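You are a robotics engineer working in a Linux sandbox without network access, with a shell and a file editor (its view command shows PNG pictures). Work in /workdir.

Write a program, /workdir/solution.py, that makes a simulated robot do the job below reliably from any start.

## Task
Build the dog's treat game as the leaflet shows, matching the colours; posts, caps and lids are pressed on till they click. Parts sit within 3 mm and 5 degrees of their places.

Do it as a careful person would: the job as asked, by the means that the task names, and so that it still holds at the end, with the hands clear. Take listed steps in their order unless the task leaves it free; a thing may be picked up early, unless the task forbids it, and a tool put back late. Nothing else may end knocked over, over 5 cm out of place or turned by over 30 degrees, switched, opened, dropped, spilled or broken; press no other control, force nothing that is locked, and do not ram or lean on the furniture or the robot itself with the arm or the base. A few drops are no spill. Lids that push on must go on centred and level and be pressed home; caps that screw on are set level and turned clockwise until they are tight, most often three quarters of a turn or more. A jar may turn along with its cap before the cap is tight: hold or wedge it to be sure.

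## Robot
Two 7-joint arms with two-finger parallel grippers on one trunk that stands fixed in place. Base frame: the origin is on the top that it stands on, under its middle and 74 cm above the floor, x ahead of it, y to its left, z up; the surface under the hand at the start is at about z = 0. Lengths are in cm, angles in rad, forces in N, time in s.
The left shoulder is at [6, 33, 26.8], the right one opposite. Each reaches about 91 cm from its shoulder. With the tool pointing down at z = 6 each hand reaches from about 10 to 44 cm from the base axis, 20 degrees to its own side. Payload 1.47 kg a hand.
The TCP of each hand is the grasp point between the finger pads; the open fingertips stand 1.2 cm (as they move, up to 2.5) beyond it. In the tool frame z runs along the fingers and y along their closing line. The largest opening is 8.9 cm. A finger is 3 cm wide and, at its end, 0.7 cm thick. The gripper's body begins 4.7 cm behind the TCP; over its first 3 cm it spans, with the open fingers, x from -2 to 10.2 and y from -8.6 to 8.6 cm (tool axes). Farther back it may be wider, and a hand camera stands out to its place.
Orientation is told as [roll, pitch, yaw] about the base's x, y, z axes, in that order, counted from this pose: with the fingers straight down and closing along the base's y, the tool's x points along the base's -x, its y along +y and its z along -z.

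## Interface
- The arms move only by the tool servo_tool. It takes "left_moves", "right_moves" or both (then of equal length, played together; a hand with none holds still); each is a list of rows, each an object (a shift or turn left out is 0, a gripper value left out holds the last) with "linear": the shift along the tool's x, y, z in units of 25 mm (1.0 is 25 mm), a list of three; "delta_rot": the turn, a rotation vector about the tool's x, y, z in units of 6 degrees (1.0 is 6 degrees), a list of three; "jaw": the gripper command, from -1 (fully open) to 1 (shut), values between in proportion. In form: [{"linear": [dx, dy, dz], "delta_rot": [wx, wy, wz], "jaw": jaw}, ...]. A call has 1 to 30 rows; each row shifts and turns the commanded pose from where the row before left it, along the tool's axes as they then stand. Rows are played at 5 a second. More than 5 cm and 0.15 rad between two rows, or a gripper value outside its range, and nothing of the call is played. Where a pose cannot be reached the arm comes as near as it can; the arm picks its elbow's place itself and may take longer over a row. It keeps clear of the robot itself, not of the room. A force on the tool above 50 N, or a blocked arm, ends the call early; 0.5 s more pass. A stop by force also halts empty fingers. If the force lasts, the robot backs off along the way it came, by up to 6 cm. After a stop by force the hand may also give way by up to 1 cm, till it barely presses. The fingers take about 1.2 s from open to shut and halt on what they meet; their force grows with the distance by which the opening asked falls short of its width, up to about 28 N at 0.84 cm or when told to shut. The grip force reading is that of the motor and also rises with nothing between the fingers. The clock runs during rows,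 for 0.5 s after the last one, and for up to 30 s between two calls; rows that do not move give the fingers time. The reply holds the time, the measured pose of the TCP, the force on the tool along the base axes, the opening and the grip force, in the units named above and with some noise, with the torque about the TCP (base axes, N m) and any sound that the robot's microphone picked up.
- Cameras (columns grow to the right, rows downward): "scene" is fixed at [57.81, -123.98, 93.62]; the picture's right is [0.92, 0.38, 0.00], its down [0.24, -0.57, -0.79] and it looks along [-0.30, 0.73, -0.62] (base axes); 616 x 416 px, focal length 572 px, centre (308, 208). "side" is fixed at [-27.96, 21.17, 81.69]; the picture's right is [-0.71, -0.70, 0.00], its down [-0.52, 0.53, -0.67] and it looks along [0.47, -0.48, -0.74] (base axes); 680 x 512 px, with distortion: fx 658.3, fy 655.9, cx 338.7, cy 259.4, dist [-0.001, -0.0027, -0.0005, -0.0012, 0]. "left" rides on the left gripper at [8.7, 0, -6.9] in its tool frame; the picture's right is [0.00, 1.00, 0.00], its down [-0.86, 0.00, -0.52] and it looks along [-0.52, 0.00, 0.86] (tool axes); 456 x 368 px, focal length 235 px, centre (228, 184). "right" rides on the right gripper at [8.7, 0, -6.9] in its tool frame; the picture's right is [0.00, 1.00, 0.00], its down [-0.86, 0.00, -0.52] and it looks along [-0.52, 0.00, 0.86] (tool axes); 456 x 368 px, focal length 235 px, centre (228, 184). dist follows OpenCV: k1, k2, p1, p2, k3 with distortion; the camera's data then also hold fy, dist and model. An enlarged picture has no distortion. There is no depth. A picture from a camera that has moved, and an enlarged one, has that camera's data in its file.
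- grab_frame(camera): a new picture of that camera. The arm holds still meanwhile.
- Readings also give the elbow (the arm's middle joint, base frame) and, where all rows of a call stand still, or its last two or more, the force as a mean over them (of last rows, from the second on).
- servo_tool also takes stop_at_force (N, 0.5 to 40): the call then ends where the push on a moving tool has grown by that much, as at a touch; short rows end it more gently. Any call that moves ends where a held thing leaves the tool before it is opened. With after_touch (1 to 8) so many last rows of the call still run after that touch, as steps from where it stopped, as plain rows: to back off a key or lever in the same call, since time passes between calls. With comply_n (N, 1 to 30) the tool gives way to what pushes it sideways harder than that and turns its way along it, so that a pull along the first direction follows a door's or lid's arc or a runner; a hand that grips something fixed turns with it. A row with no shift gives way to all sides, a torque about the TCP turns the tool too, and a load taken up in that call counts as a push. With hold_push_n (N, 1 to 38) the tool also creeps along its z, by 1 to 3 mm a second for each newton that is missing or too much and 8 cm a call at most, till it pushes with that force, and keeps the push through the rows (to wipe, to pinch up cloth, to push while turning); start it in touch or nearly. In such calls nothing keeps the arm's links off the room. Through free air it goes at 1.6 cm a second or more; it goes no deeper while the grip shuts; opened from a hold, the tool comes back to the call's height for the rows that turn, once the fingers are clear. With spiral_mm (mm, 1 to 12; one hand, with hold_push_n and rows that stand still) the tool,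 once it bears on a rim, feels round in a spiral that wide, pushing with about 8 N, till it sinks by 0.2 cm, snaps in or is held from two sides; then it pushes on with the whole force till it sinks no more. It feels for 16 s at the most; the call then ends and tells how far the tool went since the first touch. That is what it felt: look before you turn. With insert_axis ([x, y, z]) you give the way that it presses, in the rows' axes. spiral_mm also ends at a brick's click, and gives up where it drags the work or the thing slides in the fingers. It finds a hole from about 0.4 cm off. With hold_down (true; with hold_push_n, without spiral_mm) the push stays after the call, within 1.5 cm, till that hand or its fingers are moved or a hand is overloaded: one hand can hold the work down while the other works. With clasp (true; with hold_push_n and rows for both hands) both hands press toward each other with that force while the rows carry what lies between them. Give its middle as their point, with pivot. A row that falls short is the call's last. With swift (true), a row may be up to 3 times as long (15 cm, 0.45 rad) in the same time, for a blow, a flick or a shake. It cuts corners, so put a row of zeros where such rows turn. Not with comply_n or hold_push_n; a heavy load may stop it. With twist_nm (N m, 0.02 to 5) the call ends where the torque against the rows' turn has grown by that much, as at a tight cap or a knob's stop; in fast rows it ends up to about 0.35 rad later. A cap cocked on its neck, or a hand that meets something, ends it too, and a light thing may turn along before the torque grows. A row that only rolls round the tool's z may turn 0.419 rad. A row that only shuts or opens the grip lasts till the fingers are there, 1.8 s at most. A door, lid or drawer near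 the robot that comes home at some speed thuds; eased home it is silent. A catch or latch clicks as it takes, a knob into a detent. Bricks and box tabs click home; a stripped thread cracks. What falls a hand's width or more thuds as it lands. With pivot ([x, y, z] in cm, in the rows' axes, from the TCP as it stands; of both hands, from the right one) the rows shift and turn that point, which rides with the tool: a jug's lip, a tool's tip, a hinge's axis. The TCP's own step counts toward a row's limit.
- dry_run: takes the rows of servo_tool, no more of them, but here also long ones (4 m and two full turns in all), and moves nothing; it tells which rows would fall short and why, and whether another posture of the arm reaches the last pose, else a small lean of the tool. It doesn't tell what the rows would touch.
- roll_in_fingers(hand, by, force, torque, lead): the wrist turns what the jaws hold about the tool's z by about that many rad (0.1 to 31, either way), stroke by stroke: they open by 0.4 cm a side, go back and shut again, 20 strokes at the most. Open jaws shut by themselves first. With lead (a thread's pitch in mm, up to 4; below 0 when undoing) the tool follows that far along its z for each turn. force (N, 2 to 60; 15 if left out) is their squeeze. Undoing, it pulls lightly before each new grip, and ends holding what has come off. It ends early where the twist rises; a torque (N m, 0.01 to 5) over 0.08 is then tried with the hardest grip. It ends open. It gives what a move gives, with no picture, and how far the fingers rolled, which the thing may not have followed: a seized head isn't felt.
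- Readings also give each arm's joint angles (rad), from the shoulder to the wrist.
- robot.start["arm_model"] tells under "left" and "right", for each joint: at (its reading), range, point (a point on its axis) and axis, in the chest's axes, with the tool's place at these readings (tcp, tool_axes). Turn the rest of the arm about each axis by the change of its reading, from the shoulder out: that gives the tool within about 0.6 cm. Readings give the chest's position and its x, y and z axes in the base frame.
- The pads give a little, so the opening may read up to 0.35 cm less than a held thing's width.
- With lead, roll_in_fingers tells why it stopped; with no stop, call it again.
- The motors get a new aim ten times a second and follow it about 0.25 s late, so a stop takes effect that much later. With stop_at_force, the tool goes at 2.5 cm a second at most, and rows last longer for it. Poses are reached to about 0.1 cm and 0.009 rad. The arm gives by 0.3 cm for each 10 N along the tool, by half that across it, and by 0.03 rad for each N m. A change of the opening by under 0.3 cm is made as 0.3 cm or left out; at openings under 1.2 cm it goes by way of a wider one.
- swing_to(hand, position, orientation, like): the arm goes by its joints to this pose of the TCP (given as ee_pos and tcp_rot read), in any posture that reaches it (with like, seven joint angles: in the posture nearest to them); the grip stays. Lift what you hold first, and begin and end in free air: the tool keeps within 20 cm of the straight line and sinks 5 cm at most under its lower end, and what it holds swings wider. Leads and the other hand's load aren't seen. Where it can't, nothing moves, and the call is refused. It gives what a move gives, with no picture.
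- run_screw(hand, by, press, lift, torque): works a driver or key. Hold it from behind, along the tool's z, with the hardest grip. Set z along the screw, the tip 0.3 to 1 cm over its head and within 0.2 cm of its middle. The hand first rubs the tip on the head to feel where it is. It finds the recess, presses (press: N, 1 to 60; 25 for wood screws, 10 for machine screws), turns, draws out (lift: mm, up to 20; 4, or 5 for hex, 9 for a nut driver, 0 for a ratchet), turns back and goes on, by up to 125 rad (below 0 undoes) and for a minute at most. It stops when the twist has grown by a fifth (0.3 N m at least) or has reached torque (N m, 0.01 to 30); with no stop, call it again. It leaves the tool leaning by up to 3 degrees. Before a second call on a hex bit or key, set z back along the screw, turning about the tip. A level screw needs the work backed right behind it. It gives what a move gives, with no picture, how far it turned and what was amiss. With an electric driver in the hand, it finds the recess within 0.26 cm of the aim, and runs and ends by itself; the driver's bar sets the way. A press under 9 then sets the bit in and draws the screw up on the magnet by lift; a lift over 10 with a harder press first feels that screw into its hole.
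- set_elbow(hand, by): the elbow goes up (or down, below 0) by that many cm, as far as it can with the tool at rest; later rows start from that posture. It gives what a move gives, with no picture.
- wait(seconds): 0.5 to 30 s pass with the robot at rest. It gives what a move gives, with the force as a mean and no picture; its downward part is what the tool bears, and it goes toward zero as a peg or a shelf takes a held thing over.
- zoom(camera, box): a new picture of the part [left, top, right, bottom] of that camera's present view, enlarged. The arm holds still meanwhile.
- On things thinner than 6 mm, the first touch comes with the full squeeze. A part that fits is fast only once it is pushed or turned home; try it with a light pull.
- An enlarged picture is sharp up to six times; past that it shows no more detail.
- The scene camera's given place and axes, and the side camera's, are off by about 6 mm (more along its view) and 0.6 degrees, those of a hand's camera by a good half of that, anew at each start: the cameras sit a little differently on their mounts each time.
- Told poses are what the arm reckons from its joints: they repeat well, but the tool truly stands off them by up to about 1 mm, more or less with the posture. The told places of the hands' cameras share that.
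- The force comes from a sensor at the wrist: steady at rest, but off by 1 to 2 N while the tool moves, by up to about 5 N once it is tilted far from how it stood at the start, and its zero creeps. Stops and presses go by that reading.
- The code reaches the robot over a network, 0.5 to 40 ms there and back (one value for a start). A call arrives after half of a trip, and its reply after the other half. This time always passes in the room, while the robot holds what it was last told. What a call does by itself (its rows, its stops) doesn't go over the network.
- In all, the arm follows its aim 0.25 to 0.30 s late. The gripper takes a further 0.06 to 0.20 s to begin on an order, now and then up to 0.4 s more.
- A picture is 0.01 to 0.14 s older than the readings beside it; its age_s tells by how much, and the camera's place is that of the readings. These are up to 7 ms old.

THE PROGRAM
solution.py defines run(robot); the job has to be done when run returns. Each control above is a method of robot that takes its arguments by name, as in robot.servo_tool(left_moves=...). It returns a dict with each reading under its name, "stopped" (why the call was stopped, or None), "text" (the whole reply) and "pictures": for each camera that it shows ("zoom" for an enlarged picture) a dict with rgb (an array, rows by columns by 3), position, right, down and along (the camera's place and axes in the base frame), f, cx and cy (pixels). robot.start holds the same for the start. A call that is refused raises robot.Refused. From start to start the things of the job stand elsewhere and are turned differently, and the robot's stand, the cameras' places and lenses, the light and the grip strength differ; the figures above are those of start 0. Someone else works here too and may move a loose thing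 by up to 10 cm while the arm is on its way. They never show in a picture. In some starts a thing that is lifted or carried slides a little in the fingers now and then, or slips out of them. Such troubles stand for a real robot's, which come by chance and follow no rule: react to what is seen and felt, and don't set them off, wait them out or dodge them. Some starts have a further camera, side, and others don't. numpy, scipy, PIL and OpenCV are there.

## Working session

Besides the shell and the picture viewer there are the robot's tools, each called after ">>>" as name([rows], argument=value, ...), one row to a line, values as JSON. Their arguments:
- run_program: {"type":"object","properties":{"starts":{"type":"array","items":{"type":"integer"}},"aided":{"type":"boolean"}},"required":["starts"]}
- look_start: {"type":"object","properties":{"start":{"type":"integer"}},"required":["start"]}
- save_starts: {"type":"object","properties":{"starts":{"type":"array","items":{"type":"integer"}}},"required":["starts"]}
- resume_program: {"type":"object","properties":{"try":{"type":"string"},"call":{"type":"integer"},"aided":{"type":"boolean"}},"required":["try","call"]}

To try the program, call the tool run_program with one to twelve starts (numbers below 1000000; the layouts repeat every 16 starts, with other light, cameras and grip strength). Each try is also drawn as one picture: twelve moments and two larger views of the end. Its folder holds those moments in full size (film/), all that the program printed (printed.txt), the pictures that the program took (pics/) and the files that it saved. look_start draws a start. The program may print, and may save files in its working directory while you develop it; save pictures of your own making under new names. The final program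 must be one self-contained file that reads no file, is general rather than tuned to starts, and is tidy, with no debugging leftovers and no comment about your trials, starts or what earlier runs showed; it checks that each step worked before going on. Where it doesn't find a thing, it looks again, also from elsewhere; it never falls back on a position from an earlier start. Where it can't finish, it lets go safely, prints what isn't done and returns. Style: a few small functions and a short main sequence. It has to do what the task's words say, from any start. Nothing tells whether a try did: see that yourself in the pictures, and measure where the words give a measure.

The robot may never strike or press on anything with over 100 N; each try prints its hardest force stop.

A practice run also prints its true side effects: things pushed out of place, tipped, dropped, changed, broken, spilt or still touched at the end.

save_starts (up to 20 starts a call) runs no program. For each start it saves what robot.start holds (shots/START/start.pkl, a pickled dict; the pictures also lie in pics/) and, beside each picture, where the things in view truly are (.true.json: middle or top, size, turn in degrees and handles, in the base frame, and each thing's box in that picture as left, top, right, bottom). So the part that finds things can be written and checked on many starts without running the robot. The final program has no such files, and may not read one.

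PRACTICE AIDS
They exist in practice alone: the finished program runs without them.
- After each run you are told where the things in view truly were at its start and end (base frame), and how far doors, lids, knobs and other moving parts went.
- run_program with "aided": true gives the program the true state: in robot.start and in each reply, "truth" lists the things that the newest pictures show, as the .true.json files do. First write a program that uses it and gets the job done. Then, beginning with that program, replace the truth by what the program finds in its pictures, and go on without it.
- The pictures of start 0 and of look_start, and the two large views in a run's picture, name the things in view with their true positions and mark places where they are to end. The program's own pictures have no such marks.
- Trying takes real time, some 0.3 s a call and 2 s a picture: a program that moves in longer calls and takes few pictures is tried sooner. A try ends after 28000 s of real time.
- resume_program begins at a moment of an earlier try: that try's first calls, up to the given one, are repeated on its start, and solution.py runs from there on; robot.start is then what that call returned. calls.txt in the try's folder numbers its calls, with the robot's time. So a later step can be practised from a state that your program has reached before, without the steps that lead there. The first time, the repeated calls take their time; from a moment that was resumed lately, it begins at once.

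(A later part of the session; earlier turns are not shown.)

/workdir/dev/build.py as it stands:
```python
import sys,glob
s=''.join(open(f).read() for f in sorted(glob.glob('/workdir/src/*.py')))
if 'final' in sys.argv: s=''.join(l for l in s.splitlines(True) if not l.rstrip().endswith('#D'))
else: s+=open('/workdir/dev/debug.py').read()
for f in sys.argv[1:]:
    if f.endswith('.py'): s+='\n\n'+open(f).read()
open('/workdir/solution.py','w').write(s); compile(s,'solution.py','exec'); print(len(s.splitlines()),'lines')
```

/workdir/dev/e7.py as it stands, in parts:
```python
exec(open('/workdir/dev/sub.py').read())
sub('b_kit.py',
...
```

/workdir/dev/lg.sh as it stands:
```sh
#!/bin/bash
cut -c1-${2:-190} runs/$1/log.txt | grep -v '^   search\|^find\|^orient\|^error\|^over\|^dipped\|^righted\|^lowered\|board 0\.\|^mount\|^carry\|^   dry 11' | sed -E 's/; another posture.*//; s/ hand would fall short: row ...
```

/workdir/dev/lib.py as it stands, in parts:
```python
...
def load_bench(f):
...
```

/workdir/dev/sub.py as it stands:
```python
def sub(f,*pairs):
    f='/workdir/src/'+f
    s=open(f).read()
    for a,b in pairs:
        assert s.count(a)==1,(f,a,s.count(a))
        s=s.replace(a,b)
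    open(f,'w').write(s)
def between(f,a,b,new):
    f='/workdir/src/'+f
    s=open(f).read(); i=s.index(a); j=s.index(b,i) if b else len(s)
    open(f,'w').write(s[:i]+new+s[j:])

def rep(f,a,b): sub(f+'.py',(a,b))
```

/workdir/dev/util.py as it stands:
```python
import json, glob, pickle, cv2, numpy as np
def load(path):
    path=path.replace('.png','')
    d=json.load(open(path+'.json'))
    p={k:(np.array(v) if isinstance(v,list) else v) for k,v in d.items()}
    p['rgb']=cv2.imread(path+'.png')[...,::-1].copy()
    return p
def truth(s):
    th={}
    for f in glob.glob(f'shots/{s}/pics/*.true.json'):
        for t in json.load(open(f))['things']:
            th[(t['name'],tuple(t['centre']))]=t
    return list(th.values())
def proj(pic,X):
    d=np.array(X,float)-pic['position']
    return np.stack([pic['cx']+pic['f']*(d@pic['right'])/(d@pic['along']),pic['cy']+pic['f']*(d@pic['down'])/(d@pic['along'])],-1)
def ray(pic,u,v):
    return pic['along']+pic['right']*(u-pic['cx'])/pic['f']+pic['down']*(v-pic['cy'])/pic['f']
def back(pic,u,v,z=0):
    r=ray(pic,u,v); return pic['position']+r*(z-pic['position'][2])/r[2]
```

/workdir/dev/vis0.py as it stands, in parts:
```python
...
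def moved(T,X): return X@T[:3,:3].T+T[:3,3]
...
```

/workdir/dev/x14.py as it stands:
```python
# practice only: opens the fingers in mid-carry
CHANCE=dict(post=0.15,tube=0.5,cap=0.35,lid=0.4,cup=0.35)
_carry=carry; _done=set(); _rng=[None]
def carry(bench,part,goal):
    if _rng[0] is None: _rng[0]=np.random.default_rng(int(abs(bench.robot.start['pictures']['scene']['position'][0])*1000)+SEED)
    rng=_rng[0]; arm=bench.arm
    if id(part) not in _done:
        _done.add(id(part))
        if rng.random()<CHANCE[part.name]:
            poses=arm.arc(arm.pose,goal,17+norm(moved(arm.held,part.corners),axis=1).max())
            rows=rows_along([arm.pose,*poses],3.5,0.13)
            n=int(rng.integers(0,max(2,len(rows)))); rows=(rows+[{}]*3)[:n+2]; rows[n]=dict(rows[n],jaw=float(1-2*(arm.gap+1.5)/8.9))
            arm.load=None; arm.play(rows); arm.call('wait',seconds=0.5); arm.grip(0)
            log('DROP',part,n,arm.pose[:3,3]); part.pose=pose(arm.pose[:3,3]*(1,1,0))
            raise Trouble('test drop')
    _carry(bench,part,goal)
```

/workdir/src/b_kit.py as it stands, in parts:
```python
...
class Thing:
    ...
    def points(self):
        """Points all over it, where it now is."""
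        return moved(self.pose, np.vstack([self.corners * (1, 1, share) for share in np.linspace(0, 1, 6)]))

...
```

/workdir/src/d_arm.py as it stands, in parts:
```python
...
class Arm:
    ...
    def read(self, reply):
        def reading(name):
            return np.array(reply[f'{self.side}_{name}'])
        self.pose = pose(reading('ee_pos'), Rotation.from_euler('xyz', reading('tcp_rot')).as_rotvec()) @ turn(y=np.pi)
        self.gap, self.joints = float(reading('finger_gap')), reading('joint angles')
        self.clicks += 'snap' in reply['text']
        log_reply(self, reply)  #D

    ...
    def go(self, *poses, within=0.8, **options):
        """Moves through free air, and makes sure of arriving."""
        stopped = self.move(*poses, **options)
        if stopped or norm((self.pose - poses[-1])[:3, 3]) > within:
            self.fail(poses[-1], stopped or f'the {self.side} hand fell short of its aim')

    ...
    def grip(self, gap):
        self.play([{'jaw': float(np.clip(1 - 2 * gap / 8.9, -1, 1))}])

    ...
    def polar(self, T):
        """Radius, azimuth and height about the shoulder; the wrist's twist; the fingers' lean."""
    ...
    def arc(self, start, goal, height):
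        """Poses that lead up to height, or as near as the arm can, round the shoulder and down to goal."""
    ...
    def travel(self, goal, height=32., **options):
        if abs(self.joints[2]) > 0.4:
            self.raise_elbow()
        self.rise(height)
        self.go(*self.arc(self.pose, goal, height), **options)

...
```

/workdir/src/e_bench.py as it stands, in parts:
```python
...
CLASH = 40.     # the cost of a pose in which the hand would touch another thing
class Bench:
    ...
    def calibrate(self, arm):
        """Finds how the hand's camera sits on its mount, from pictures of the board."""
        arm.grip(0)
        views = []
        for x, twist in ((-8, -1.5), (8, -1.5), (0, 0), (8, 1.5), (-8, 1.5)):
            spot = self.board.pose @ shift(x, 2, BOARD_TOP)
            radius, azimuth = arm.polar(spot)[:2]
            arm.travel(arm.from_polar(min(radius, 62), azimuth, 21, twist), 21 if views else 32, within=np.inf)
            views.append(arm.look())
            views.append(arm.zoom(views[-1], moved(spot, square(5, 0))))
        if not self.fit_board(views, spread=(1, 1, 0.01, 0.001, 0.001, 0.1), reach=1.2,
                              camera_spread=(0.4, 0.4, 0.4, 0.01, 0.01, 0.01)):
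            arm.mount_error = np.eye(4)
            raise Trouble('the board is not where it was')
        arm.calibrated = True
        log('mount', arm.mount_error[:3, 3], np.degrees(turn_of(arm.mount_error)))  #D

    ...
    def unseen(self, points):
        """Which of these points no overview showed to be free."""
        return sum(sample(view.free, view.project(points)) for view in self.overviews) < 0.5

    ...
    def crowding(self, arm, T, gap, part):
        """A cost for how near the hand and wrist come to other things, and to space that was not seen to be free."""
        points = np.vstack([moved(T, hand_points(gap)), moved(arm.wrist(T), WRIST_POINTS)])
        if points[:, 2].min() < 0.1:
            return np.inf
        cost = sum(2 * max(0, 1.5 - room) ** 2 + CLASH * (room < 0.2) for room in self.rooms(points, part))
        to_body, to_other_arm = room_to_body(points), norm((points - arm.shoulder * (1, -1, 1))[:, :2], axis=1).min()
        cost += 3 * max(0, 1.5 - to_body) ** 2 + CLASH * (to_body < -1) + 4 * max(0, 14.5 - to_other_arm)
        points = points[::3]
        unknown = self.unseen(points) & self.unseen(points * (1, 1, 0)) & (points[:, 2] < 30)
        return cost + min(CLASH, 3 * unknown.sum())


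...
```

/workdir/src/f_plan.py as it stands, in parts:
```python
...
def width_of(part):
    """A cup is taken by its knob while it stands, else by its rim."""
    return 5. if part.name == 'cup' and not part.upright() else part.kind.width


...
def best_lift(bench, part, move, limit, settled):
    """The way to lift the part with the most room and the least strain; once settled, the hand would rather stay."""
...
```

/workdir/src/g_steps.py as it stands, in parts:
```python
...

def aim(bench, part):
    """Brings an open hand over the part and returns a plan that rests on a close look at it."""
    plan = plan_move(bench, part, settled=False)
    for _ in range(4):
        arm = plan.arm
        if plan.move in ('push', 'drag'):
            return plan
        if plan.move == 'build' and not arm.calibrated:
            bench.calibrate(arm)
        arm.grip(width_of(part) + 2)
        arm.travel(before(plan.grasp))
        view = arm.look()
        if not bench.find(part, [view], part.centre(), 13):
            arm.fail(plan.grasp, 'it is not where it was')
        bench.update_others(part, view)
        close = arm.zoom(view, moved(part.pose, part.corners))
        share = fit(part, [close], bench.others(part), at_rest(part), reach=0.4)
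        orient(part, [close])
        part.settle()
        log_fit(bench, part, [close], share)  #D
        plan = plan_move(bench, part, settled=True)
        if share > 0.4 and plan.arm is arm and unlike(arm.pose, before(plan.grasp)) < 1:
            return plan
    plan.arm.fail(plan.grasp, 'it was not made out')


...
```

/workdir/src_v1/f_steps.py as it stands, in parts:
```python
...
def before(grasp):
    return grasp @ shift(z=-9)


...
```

>>> run_program(starts=[3,8,15,0,1,2,5,6], aided=true)

```text
start 3: the program ran to its end; ended at 1741 s after 1117 calls; force stops 0; side effects: none; picture: runs/056_start3/film.png
truly, at the start (base frame, cm): treat game board middle [45.2, -0.8, 1.4], turned -178.0 degrees; green cup middle [22.8, -10.5, 2.3], turned 19.0 degrees; green cup middle [20.9, -0.6, 2.3], turned 19.0 degrees; green cup middle [5.1, 9.0, 2.3], turned -20.0 degrees; treat tube middle [22.2, 13.1, 5.0], turned 158.0 degrees; treat tube middle [12.1, 20.8, 5.0], turned 178.0 degrees; red post middle [69.6, 23.4, 6.0], turned -176.0 degrees; red post cap middle [71.7, 12.4, 1.0], turned -146.0 degrees; yellow post middle [79.2, 10.2, 6.0], turned 150.0 degrees; yellow post cap middle [79.0, 3.6, 1.0], turned 159.0 degrees; blue post middle [61.4, 17.6, 6.0], turned 154.0 degrees; blue post cap middle [65.3, 5.8, 1.0], turned 179.0 degrees; orange lid middle [69.0, -0.8, 0.8], turned -6.0 degrees; orange lid middle [79.7, -6.1, 0.8], turned -12.0 degrees; leaflet middle [55.3, -25.9, 13.3], turned -167.0 degrees
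truly, at the end (base frame, cm): treat game board middle [45.2, -0.8, 1.4], turned -177.0 degrees; green cup middle [35.6, 3.2, 4.2], turned 143.0 degrees; green cup middle [54.8, 3.9, 4.2], turned 128.0 degrees; green cup middle [45.2, 3.6, 4.2], turned -20.0 degrees; treat tube middle [50.2, -4.6, 9.1], turned -178.0 degrees; treat tube middle [40.8, -5.0, 9.1], turned 2.0 degrees; red post middle [55.0, -4.3, 6.9], turned -177.0 degrees; red post cap middle [55.0, -4.3, 12.7], turned -177.0 degrees; yellow post middle [45.4, -4.7, 6.9], turned -177.0 degrees; yellow post cap middle [45.4, -4.7, 12.7], turned 93.0 degrees; blue post middle [35.8, -5.2, 6.9], turned -177.0 degrees; blue post cap middle [35.8, -5.2, 12.7], turned -177.0 degrees; orange lid middle [40.8, -5.0, 13.8], turned 38.0 degrees; orange lid middle [50.2, -4.6, 13.8], turned 16.0 degrees
tube: test drop
tube: stopped in row 6 (left hand): the force on the tool changed by as much as was asked; the commanded pose now lies on the row's line, as far along as the tool got
yellow cap: test drop
orange lid: test drop
orange lid: stopped in row 9 (left hand): the force on the tool changed by as much as was asked; the commanded pose now lies on the row's line, as far along as the tool got
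orange lid: test drop
The game is built.

start 8: the program ran to its end; ended at 1408 s after 924 calls; force stops 1, the hardest at 63 N; side effects: none; picture: runs/056_start8/film.png
truly, at the start (base frame, cm): treat game board middle [33.7, -28.7, 1.4], turned -82.0 degrees; green cup middle [36.4, -49.2, 2.3], turned 66.0 degrees; green cup middle [27.5, -59.3, 2.3], turned 87.0 degrees; green cup middle [40.4, -69.9, 2.3], turned 67.0 degrees; treat tube middle [16.1, -47.7, 5.0], turned -77.0 degrees; treat tube middle [17.1, -66.2, 5.0], turned -73.0 degrees; red post middle [18.1, 9.3, 6.0], turned -126.0 degrees; red post cap middle [26.8, 10.2, 1.0], turned -113.0 degrees; yellow post middle [19.6, -1.5, 6.0], turned -72.0 degrees; yellow post cap middle [31.8, 1.9, 1.0], turned -71.0 degrees; blue post middle [19.6, -8.9, 6.0], turned -110.0 degrees; blue post cap middle [31.1, -8.4, 1.0], turned -93.0 degrees; orange lid middle [39.3, -5.9, 0.8], turned 95.0 degrees; orange lid middle [42.4, 8.1, 0.8], turned 99.0 degrees; leaflet middle [60.8, -19.7, 13.3], turned -78.0 degrees
truly, at the end (base frame, cm): treat game board middle [33.8, -28.7, 1.4], turned -82.0 degrees; green cup middle [28.1, -19.7, 4.2], turned -139.0 degrees; green cup middle [30.8, -38.9, 4.2], turned -17.0 degrees; green cup middle [29.4, -29.2, 4.2], turned -82.0 degrees; treat tube middle [38.5, -33.1, 9.1], turned 98.0 degrees; treat tube middle [37.1, -23.6, 9.1], turned 98.0 degrees; red post middle [36.4, -18.6, 6.9], turned 98.0 degrees; red post cap middle [36.4, -18.6, 12.7], turned -82.0 degrees; yellow post middle [37.7, -28.2, 6.9], turned -82.0 degrees; yellow post cap middle [37.7, -28.2, 12.7], turned -172.0 degrees; blue post middle [39.0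, -37.7, 6.9], turned 98.0 degrees; blue post cap middle [39.0, -37.7, 12.7], turned -172.0 degrees; orange lid middle [38.5, -33.1, 13.8], turned -25.0 degrees; orange lid middle [37.1, -23.6, 13.8], turned 134.0 degrees
tube: test drop
yellow cap: test drop
blue cap: test drop
blue cap: stopped in row 16 (right hand): the force on the tool passed its limit at 63 N (the readings are from after the stop); the commanded pose is now the measured one
green cup: test drop
green cup: test drop
The game is built.

start 15: the program ran to its end; ended at 1207 s after 798 calls; force stops 0; side effects: none; picture: runs/056_start15/film.png
truly, at the start (base frame, cm): treat game board middle [29.7, -25.7, 1.4], turned -78.0 degrees; green cup middle [32.1, -47.4, 2.3], turned 110.0 degrees; green cup middle [31.1, -55.3, 2.3], turned 81.0 degrees; green cup middle [32.8, -65.3, 2.3], turned 114.0 degrees; treat tube middle [20.0, -50.1, 5.0], turned -108.0 degrees; treat tube middle [8.4, -62.7, 5.0], turned -126.0 degrees; red post middle [18.8, 14.9, 6.0], turned -56.0 degrees; red post cap middle [16.2, 4.5, 1.0], turned -98.0 degrees; yellow post middle [14.0, -8.1, 6.0], turned -114.0 degrees; yellow post cap middle [27.0, 7.1, 1.0], turned -86.0 degrees; blue post middle [22.3, -5.2, 6.0], turned -111.0 degrees; blue post cap middle [26.6, 0.8, 1.0], turned -86.0 degrees; orange lid middle [43.2, -2.1, 0.8], turned 79.0 degrees; orange lid middle [33.2, 11.1, 0.8], turned 91.0 degrees; leaflet middle [54.2, -29.4, 13.3], turned -95.0 degrees
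truly, at the end (base frame, cm): treat game board middle [29.7, -25.6, 1.4], turned -77.0 degrees; green cup middle [27.5, -35.9, 4.2], turned 27.0 degrees; green cup middle [23.3, -17.1, 4.2], turned -81.0 degrees; green cup middle [25.4, -26.6, 4.2], turned -48.0 degrees; treat tube middle [32.6, -20.0, 9.1], turned -77.0 degrees; treat tube middle [34.7, -29.3, 9.1], turned -77.0 degrees; red post middle [31.5, -15.3, 6.9], turned -77.0 degrees; red post cap middle [31.5, -15.3, 12.7], turned -77.0 degrees; yellow post middle [33.6, -24.7, 6.9], turned 103.0 degrees; yellow post cap middle [33.6, -24.7, 12.7], turned -77.0 degrees; blue post middle [35.7, -34.1, 6.9], turned 102.0 degrees; blue post cap middle [35.7, -34.1, 12.7], turned 102.0 degrees; orange lid middle [34.7, -29.3, 13.8], turned -50.0 degrees; orange lid middle [32.6, -20.0, 13.8], turned 165.0 degrees
blue post: test drop
tube: test drop
tube: test drop
orange lid: test drop
The game is built.

start 0: the program ran to its end; ended at 1358 s after 905 calls; force stops 0; side effects: none; picture: runs/056_start0/film.png
truly, at the start (base frame, cm): treat game board middle [27.2, -27.0, 1.4], turned -91.0 degrees; green cup middle [33.1, -47.0, 2.3], turned 82.0 degrees; green cup middle [32.3, -54.8, 2.3], turned 71.0 degrees; green cup middle [23.0, -58.8, 2.3], turned 129.0 degrees; treat tube middle [22.1, -48.7, 5.0], turned -74.0 degrees; treat tube middle [8.7, -62.0, 5.0], turned -79.0 degrees; red post middle [11.9, 0.7, 6.0], turned -62.0 degrees; red post cap middle [26.6, 15.2, 1.0], turned -108.0 degrees; yellow post middle [22.6, 8.8, 6.0], turned -110.0 degrees; yellow post cap middle [21.0, 0.0, 1.0], turned -88.0 degrees; blue post middle [15.1, -4.7, 6.0], turned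 -101.0 degrees; blue post cap middle [40.0, -9.6, 1.0], turned -117.0 degrees; orange lid middle [30.3, -7.6, 0.8], turned 99.0 degrees; orange lid middle [45.2, -0.3, 0.8], turned 118.0 degrees; leaflet middle [61.7, -22.0, 13.3], turned -88.0 degrees
truly, at the end (base frame, cm): treat game board middle [27.2, -27.0, 1.4], turned -91.0 degrees; green cup middle [23.0, -17.3, 4.2], turned -125.0 degrees; green cup middle [22.8, -27.0, 4.2], turned -114.0 degrees; green cup middle [22.8, -36.4, 4.2], turned -152.0 degrees; treat tube middle [31.4, -22.4, 9.1], turned 89.0 degrees; treat tube middle [31.2, -31.9, 9.1], turned 89.0 degrees; red post middle [31.4, -17.5, 6.9], turned -91.0 degrees; red post cap middle [31.4, -17.5, 12.7], turned -91.0 degrees; yellow post middle [31.2, -27.1, 6.9], turned -91.0 degrees; yellow post cap middle [31.2, -27.1, 12.7], turned -91.0 degrees; blue post middle [31.1, -36.7, 6.9], turned 89.0 degrees; blue post cap middle [31.1, -36.7, 12.7], turned -1.0 degrees; orange lid middle [31.2, -31.9, 13.8], turned 130.0 degrees; orange lid middle [31.4, -22.4, 13.8], turned 169.0 degrees
tube: test drop
tube: test drop
blue cap: it slipped out of the fingers
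orange lid: test drop
green cup: test drop
green cup: it slipped out of the fingers
The game is built.

start 1: the program ran to its end; ended at 1716 s after 1064 calls; force stops 1, the hardest at 57 N; side effects: none; picture: runs/056_start1/film.png
truly, at the start (base frame, cm): treat game board middle [30.5, -23.7, 1.4], turned -73.0 degrees; green cup middle [28.2, -47.1, 2.3], turned 91.0 degrees; green cup middle [41.0, -48.0, 2.3], turned 95.0 degrees; green cup middle [41.3, -65.7, 2.3], turned 118.0 degrees; treat tube middle [15.3, -50.3, 5.0], turned -53.0 degrees; treat tube middle [15.8, -61.8, 5.0], turned -63.0 degrees; red post middle [9.2, 11.3, 6.0], turned -66.0 degrees; red post cap middle [25.6, 14.7, 1.0], turned -115.0 degrees; yellow post middle [22.2, 8.5, 6.0], turned -125.0 degrees; yellow post cap middle [29.5, 4.0, 1.0], turned -86.0 degrees; blue post middle [22.5, 2.6, 6.0], turned -61.0 degrees; blue post cap middle [28.0, -3.0, 1.0], turned -90.0 degrees; orange lid middle [43.2, -1.9, 0.8], turned 94.0 degrees; orange lid middle [32.9, 12.1, 0.8], turned 86.0 degrees
truly, at the end (base frame, cm): treat game board middle [30.2, -23.6, 1.4], turned -73.0 degrees; green cup middle [25.9, -24.8, 4.2], turned -79.0 degrees; green cup middle [23.2, -15.6, 4.2], turned -13.0 degrees; green cup middle [28.8, -34.2, 4.2], turned -64.0 degrees; treat tube middle [35.4, -27.0, 9.1], turned -73.0 degrees; treat tube middle [32.7, -18.0, 9.1], turned 107.0 degrees; red post middle [31.2, -13.3, 6.9], turned -73.0 degrees; red post cap middle [31.2, -13.3, 12.7], turned -73.0 degrees; yellow post middle [34.0, -22.5, 6.9], turned -74.0 degrees; yellow post cap middle [34.0, -22.5, 12.7], turned -74.0 degrees; blue post middle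 [36.8, -31.6, 6.9], turned -73.0 degrees; blue post cap middle [36.8, -31.6, 12.7], turned 107.0 degrees; orange lid middle [35.4, -27.0, 13.8], turned -173.0 degrees; orange lid middle [32.7, -18.0, 13.8], turned 128.0 degrees
tube: test drop
red cap: test drop
orange lid: test drop
orange lid: stopped in row 16 (right hand): the force on the tool passed its limit at 57 N (the readings are from after the stop); the commanded pose is now the measured one
orange lid: it did not stand up
green cup: test drop
The game is built.

start 2: the program ran to its end; ended at 1609 s after 1078 calls; force stops 0; side effects: none; picture: runs/056_start2/film.png
truly, at the start (base frame, cm): treat game board middle [27.7, -22.5, 1.4], turned -83.0 degrees; green cup middle [22.9, -48.0, 2.3], turned 89.0 degrees; green cup middle [40.2, -56.3, 2.3], turned 123.0 degrees; green cup middle [34.4, -65.0, 2.3], turned 92.0 degrees; treat tube middle [14.2, -46.1, 5.0], turned -98.0 degrees; treat tube middle [17.2, -61.5, 5.0], turned -114.0 degrees; red post middle [8.6, 5.0, 6.0], turned -65.0 degrees; red post cap middle [26.1, 14.6, 1.0], turned -114.0 degrees; yellow post middle [12.9, -5.1, 6.0], turned -69.0 degrees; yellow post cap middle [25.6, 7.9, 1.0], turned -66.0 degrees; blue post middle [9.9, -11.3, 6.0], turned -129.0 degrees; blue post cap middle [18.9, -0.9, 1.0], turned -62.0 degrees; orange lid middle [30.9, -1.8, 0.8], turned 94.0 degrees; orange lid middle [35.7, 13.8, 0.8], turned 70.0 degrees; leaflet middle [56.6, -22.7, 13.3], turned -97.0 degrees
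truly, at the end (base frame, cm): treat game board middle [27.8, -22.2, 1.4], turned -83.0 degrees; green cup middle [24.8, -32.3, 4.2], turned -1.0 degrees; green cup middle [22.2, -13.3, 4.2], turned -44.0 degrees; green cup middle [23.5, -22.7, 4.2], turned 155.0 degrees; treat tube middle [32.4, -26.6, 9.1], turned 98.0 degrees; treat tube middle [31.2, -17.1, 9.1], turned -82.0 degrees; red post middle [30.5, -12.2, 6.9], turned -82.0 degrees; red post cap middle [30.5, -12.2, 12.8], turned -82.0 degrees; yellow post middle [31.7, -21.7, 6.9], turned -83.0 degrees; yellow post cap middle [31.7, -21.7, 12.7], turned 7.0 degrees; blue post middle [33.0, -31.2, 6.9], turned 98.0 degrees; blue post cap middle [33.0, -31.2, 12.7], turned -172.0 degrees; orange lid middle [32.4, -26.6, 13.8], turned -13.0 degrees; orange lid middle [31.2, -17.1, 13.8], turned 101.0 degrees
tube: test drop
tube: stopped in row 8 (right hand): the force on the tool changed by as much as was asked; the commanded pose now lies on the row's line, as far along as the tool got
tube: the fingers closed to 5.2 cm
tube: the right hand fell short of its aim
orange lid: test drop
green cup: test drop
green cup: the fingers closed to 1.3 cm
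The game is built.

start 5: the program ran to its end; ended at 1942 s after 1199 calls; force stops 0; side effects: none; picture: runs/056_start5/film.png
truly, at the start (base frame, cm): treat game board middle [30.7, -23.3, 1.4], turned -89.0 degrees; green cup middle [39.6, -44.7, 2.3], turned 98.0 degrees; green cup middle [34.6, -53.0, 2.3], turned 56.0 degrees; green cup middle [40.6, -65.6, 2.3], turned 67.0 degrees; treat tube middle [17.8, -47.4, 5.0], turned -114.0 degrees; treat tube middle [19.7, -61.0, 5.0], turned -101.0 degrees; red post middle [12.6, 11.3, 6.0], turned -113.0 degrees; red post cap middle [20.8, 10.8, 1.0], turned -98.0 degrees; yellow post middle [12.6, -8.6, 6.0], turned -94.0 degrees; yellow post cap middle [27.0, 5.3, 1.0], turned -87.0 degrees; blue post middle [20.7, 0.9, 6.0], turned -84.0 degrees; blue post cap middle [26.1, -4.2, 1.0], turned -101.0 degrees; orange lid middle [33.3, -3.5, 0.8], turned 112.0 degrees; orange lid middle [29.7, 13.5, 0.8], turned 120.0 degrees; leaflet middle [59.9, -30.1, 13.3], turned -81.0 degrees
truly, at the end (base frame, cm): treat game board middle [30.7, -22.3, 1.4], turned -87.0 degrees; green cup middle [25.9, -12.8, 4.2], turned -89.0 degrees; green cup middle [26.4, -22.4, 4.2], turned -32.0 degrees; green cup middle [26.9, -32.2, 4.2], turned 31.0 degrees; treat tube middle [35.0, -27.0, 9.1], turned 93.0 degrees; treat tube middle [34.4, -17.1, 9.1], turned 93.0 degrees; red post middle [34.2, -12.5, 6.9], turned 93.0 degrees; red post cap middle [34.2, -12.5, 12.7], turned -87.0 degrees; yellow post middle [34.7, -22.0, 6.9], turned -87.0 degrees; yellow post cap middle [34.7, -22.0, 12.7], turned -87.0 degrees; blue post middle [35.2, -31.6, 6.9], turned 93.0 degrees; blue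 post cap middle [35.2, -31.6, 12.7], turned 94.0 degrees; orange lid middle [35.0, -27.0, 13.8], turned 84.0 degrees; orange lid middle [34.4, -17.1, 13.8], turned -88.0 degrees
orange lid: test drop
orange lid: test drop
orange lid: stopped in row 4 (right hand): the force on the tool changed by as much as was asked; the commanded pose now lies on the row's line, as far along as the tool got
green cup: test drop
green cup: it was not made out in the hand
green cup: it slipped out of the fingers
green cup: it is not where it was
green cup: test drop
The game is built.

start 6: the program ran to its end; ended at 1808 s after 1146 calls; force stops 0; side effects: none; picture: runs/056_start6/film.png
truly, at the start (base frame, cm): treat game board middle [31.4, -28.8, 1.4], turned -93.0 degrees; green cup middle [28.0, -52.5, 2.3], turned 51.0 degrees; green cup middle [38.0, -55.5, 2.3], turned 65.0 degrees; green cup middle [34.7, -64.8, 2.3], turned 90.0 degrees; treat tube middle [10.1, -46.7, 5.0], turned -74.0 degrees; treat tube middle [15.4, -63.3, 5.0], turned -104.0 degrees; red post middle [8.2, -4.6, 6.0], turned -102.0 degrees; red post cap middle [28.2, 8.6, 1.0], turned -97.0 degrees; yellow post middle [18.5, 1.6, 6.0], turned -87.0 degrees; yellow post cap middle [21.9, -8.3, 1.0], turned -88.0 degrees; blue post middle [16.0, -18.3, 6.0], turned -78.0 degrees; blue post cap middle [29.6, -4.7, 1.0], turned -83.0 degrees; orange lid middle [44.2, -7.0, 0.8], turned 59.0 degrees; orange lid middle [28.3, 2.3, 0.8], turned 89.0 degrees; leaflet middle [60.3, -33.4, 13.3], turned -89.0 degrees
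truly, at the end (base frame, cm): treat game board middle [31.5, -28.8, 1.4], turned -94.0 degrees; green cup middle [26.5, -38.1, 4.2], turned 143.0 degrees; green cup middle [27.9, -18.9, 4.2], turned 21.0 degrees; green cup middle [27.2, -28.5, 4.2], turned -86.0 degrees; treat tube middle [35.2, -34.0, 9.1], turned -94.0 degrees; treat tube middle [35.8, -24.4, 9.1], turned 86.0 degrees; red post middle [36.2, -19.5, 6.9], turned -94.0 degrees; red post cap middle [36.2, -19.5, 12.7], turned 177.0 degrees; yellow post middle [35.5, -29.1, 6.9], turned -94.0 degrees; yellow post cap middle [35.5, -29.1, 12.7], turned -94.0 degrees; blue post middle [34.8, -38.7, 6.9], turned 86.0 degrees; blue post cap middle [34.8, -38.7, 12.7], turned 177.0 degrees; orange lid middle [35.2, -34.0, 13.8], turned 115.0 degrees; orange lid middle [35.9, -24.4, 13.8], turned 125.0 degrees
red cap: test drop
blue cap: test drop
green cup: test drop
green cup: test drop
green cup: it slipped out of the fingers
green cup: test drop
green cup: the fingers closed to 1.1 cm
green cup: it slipped out of the fingers
The game is built.
```

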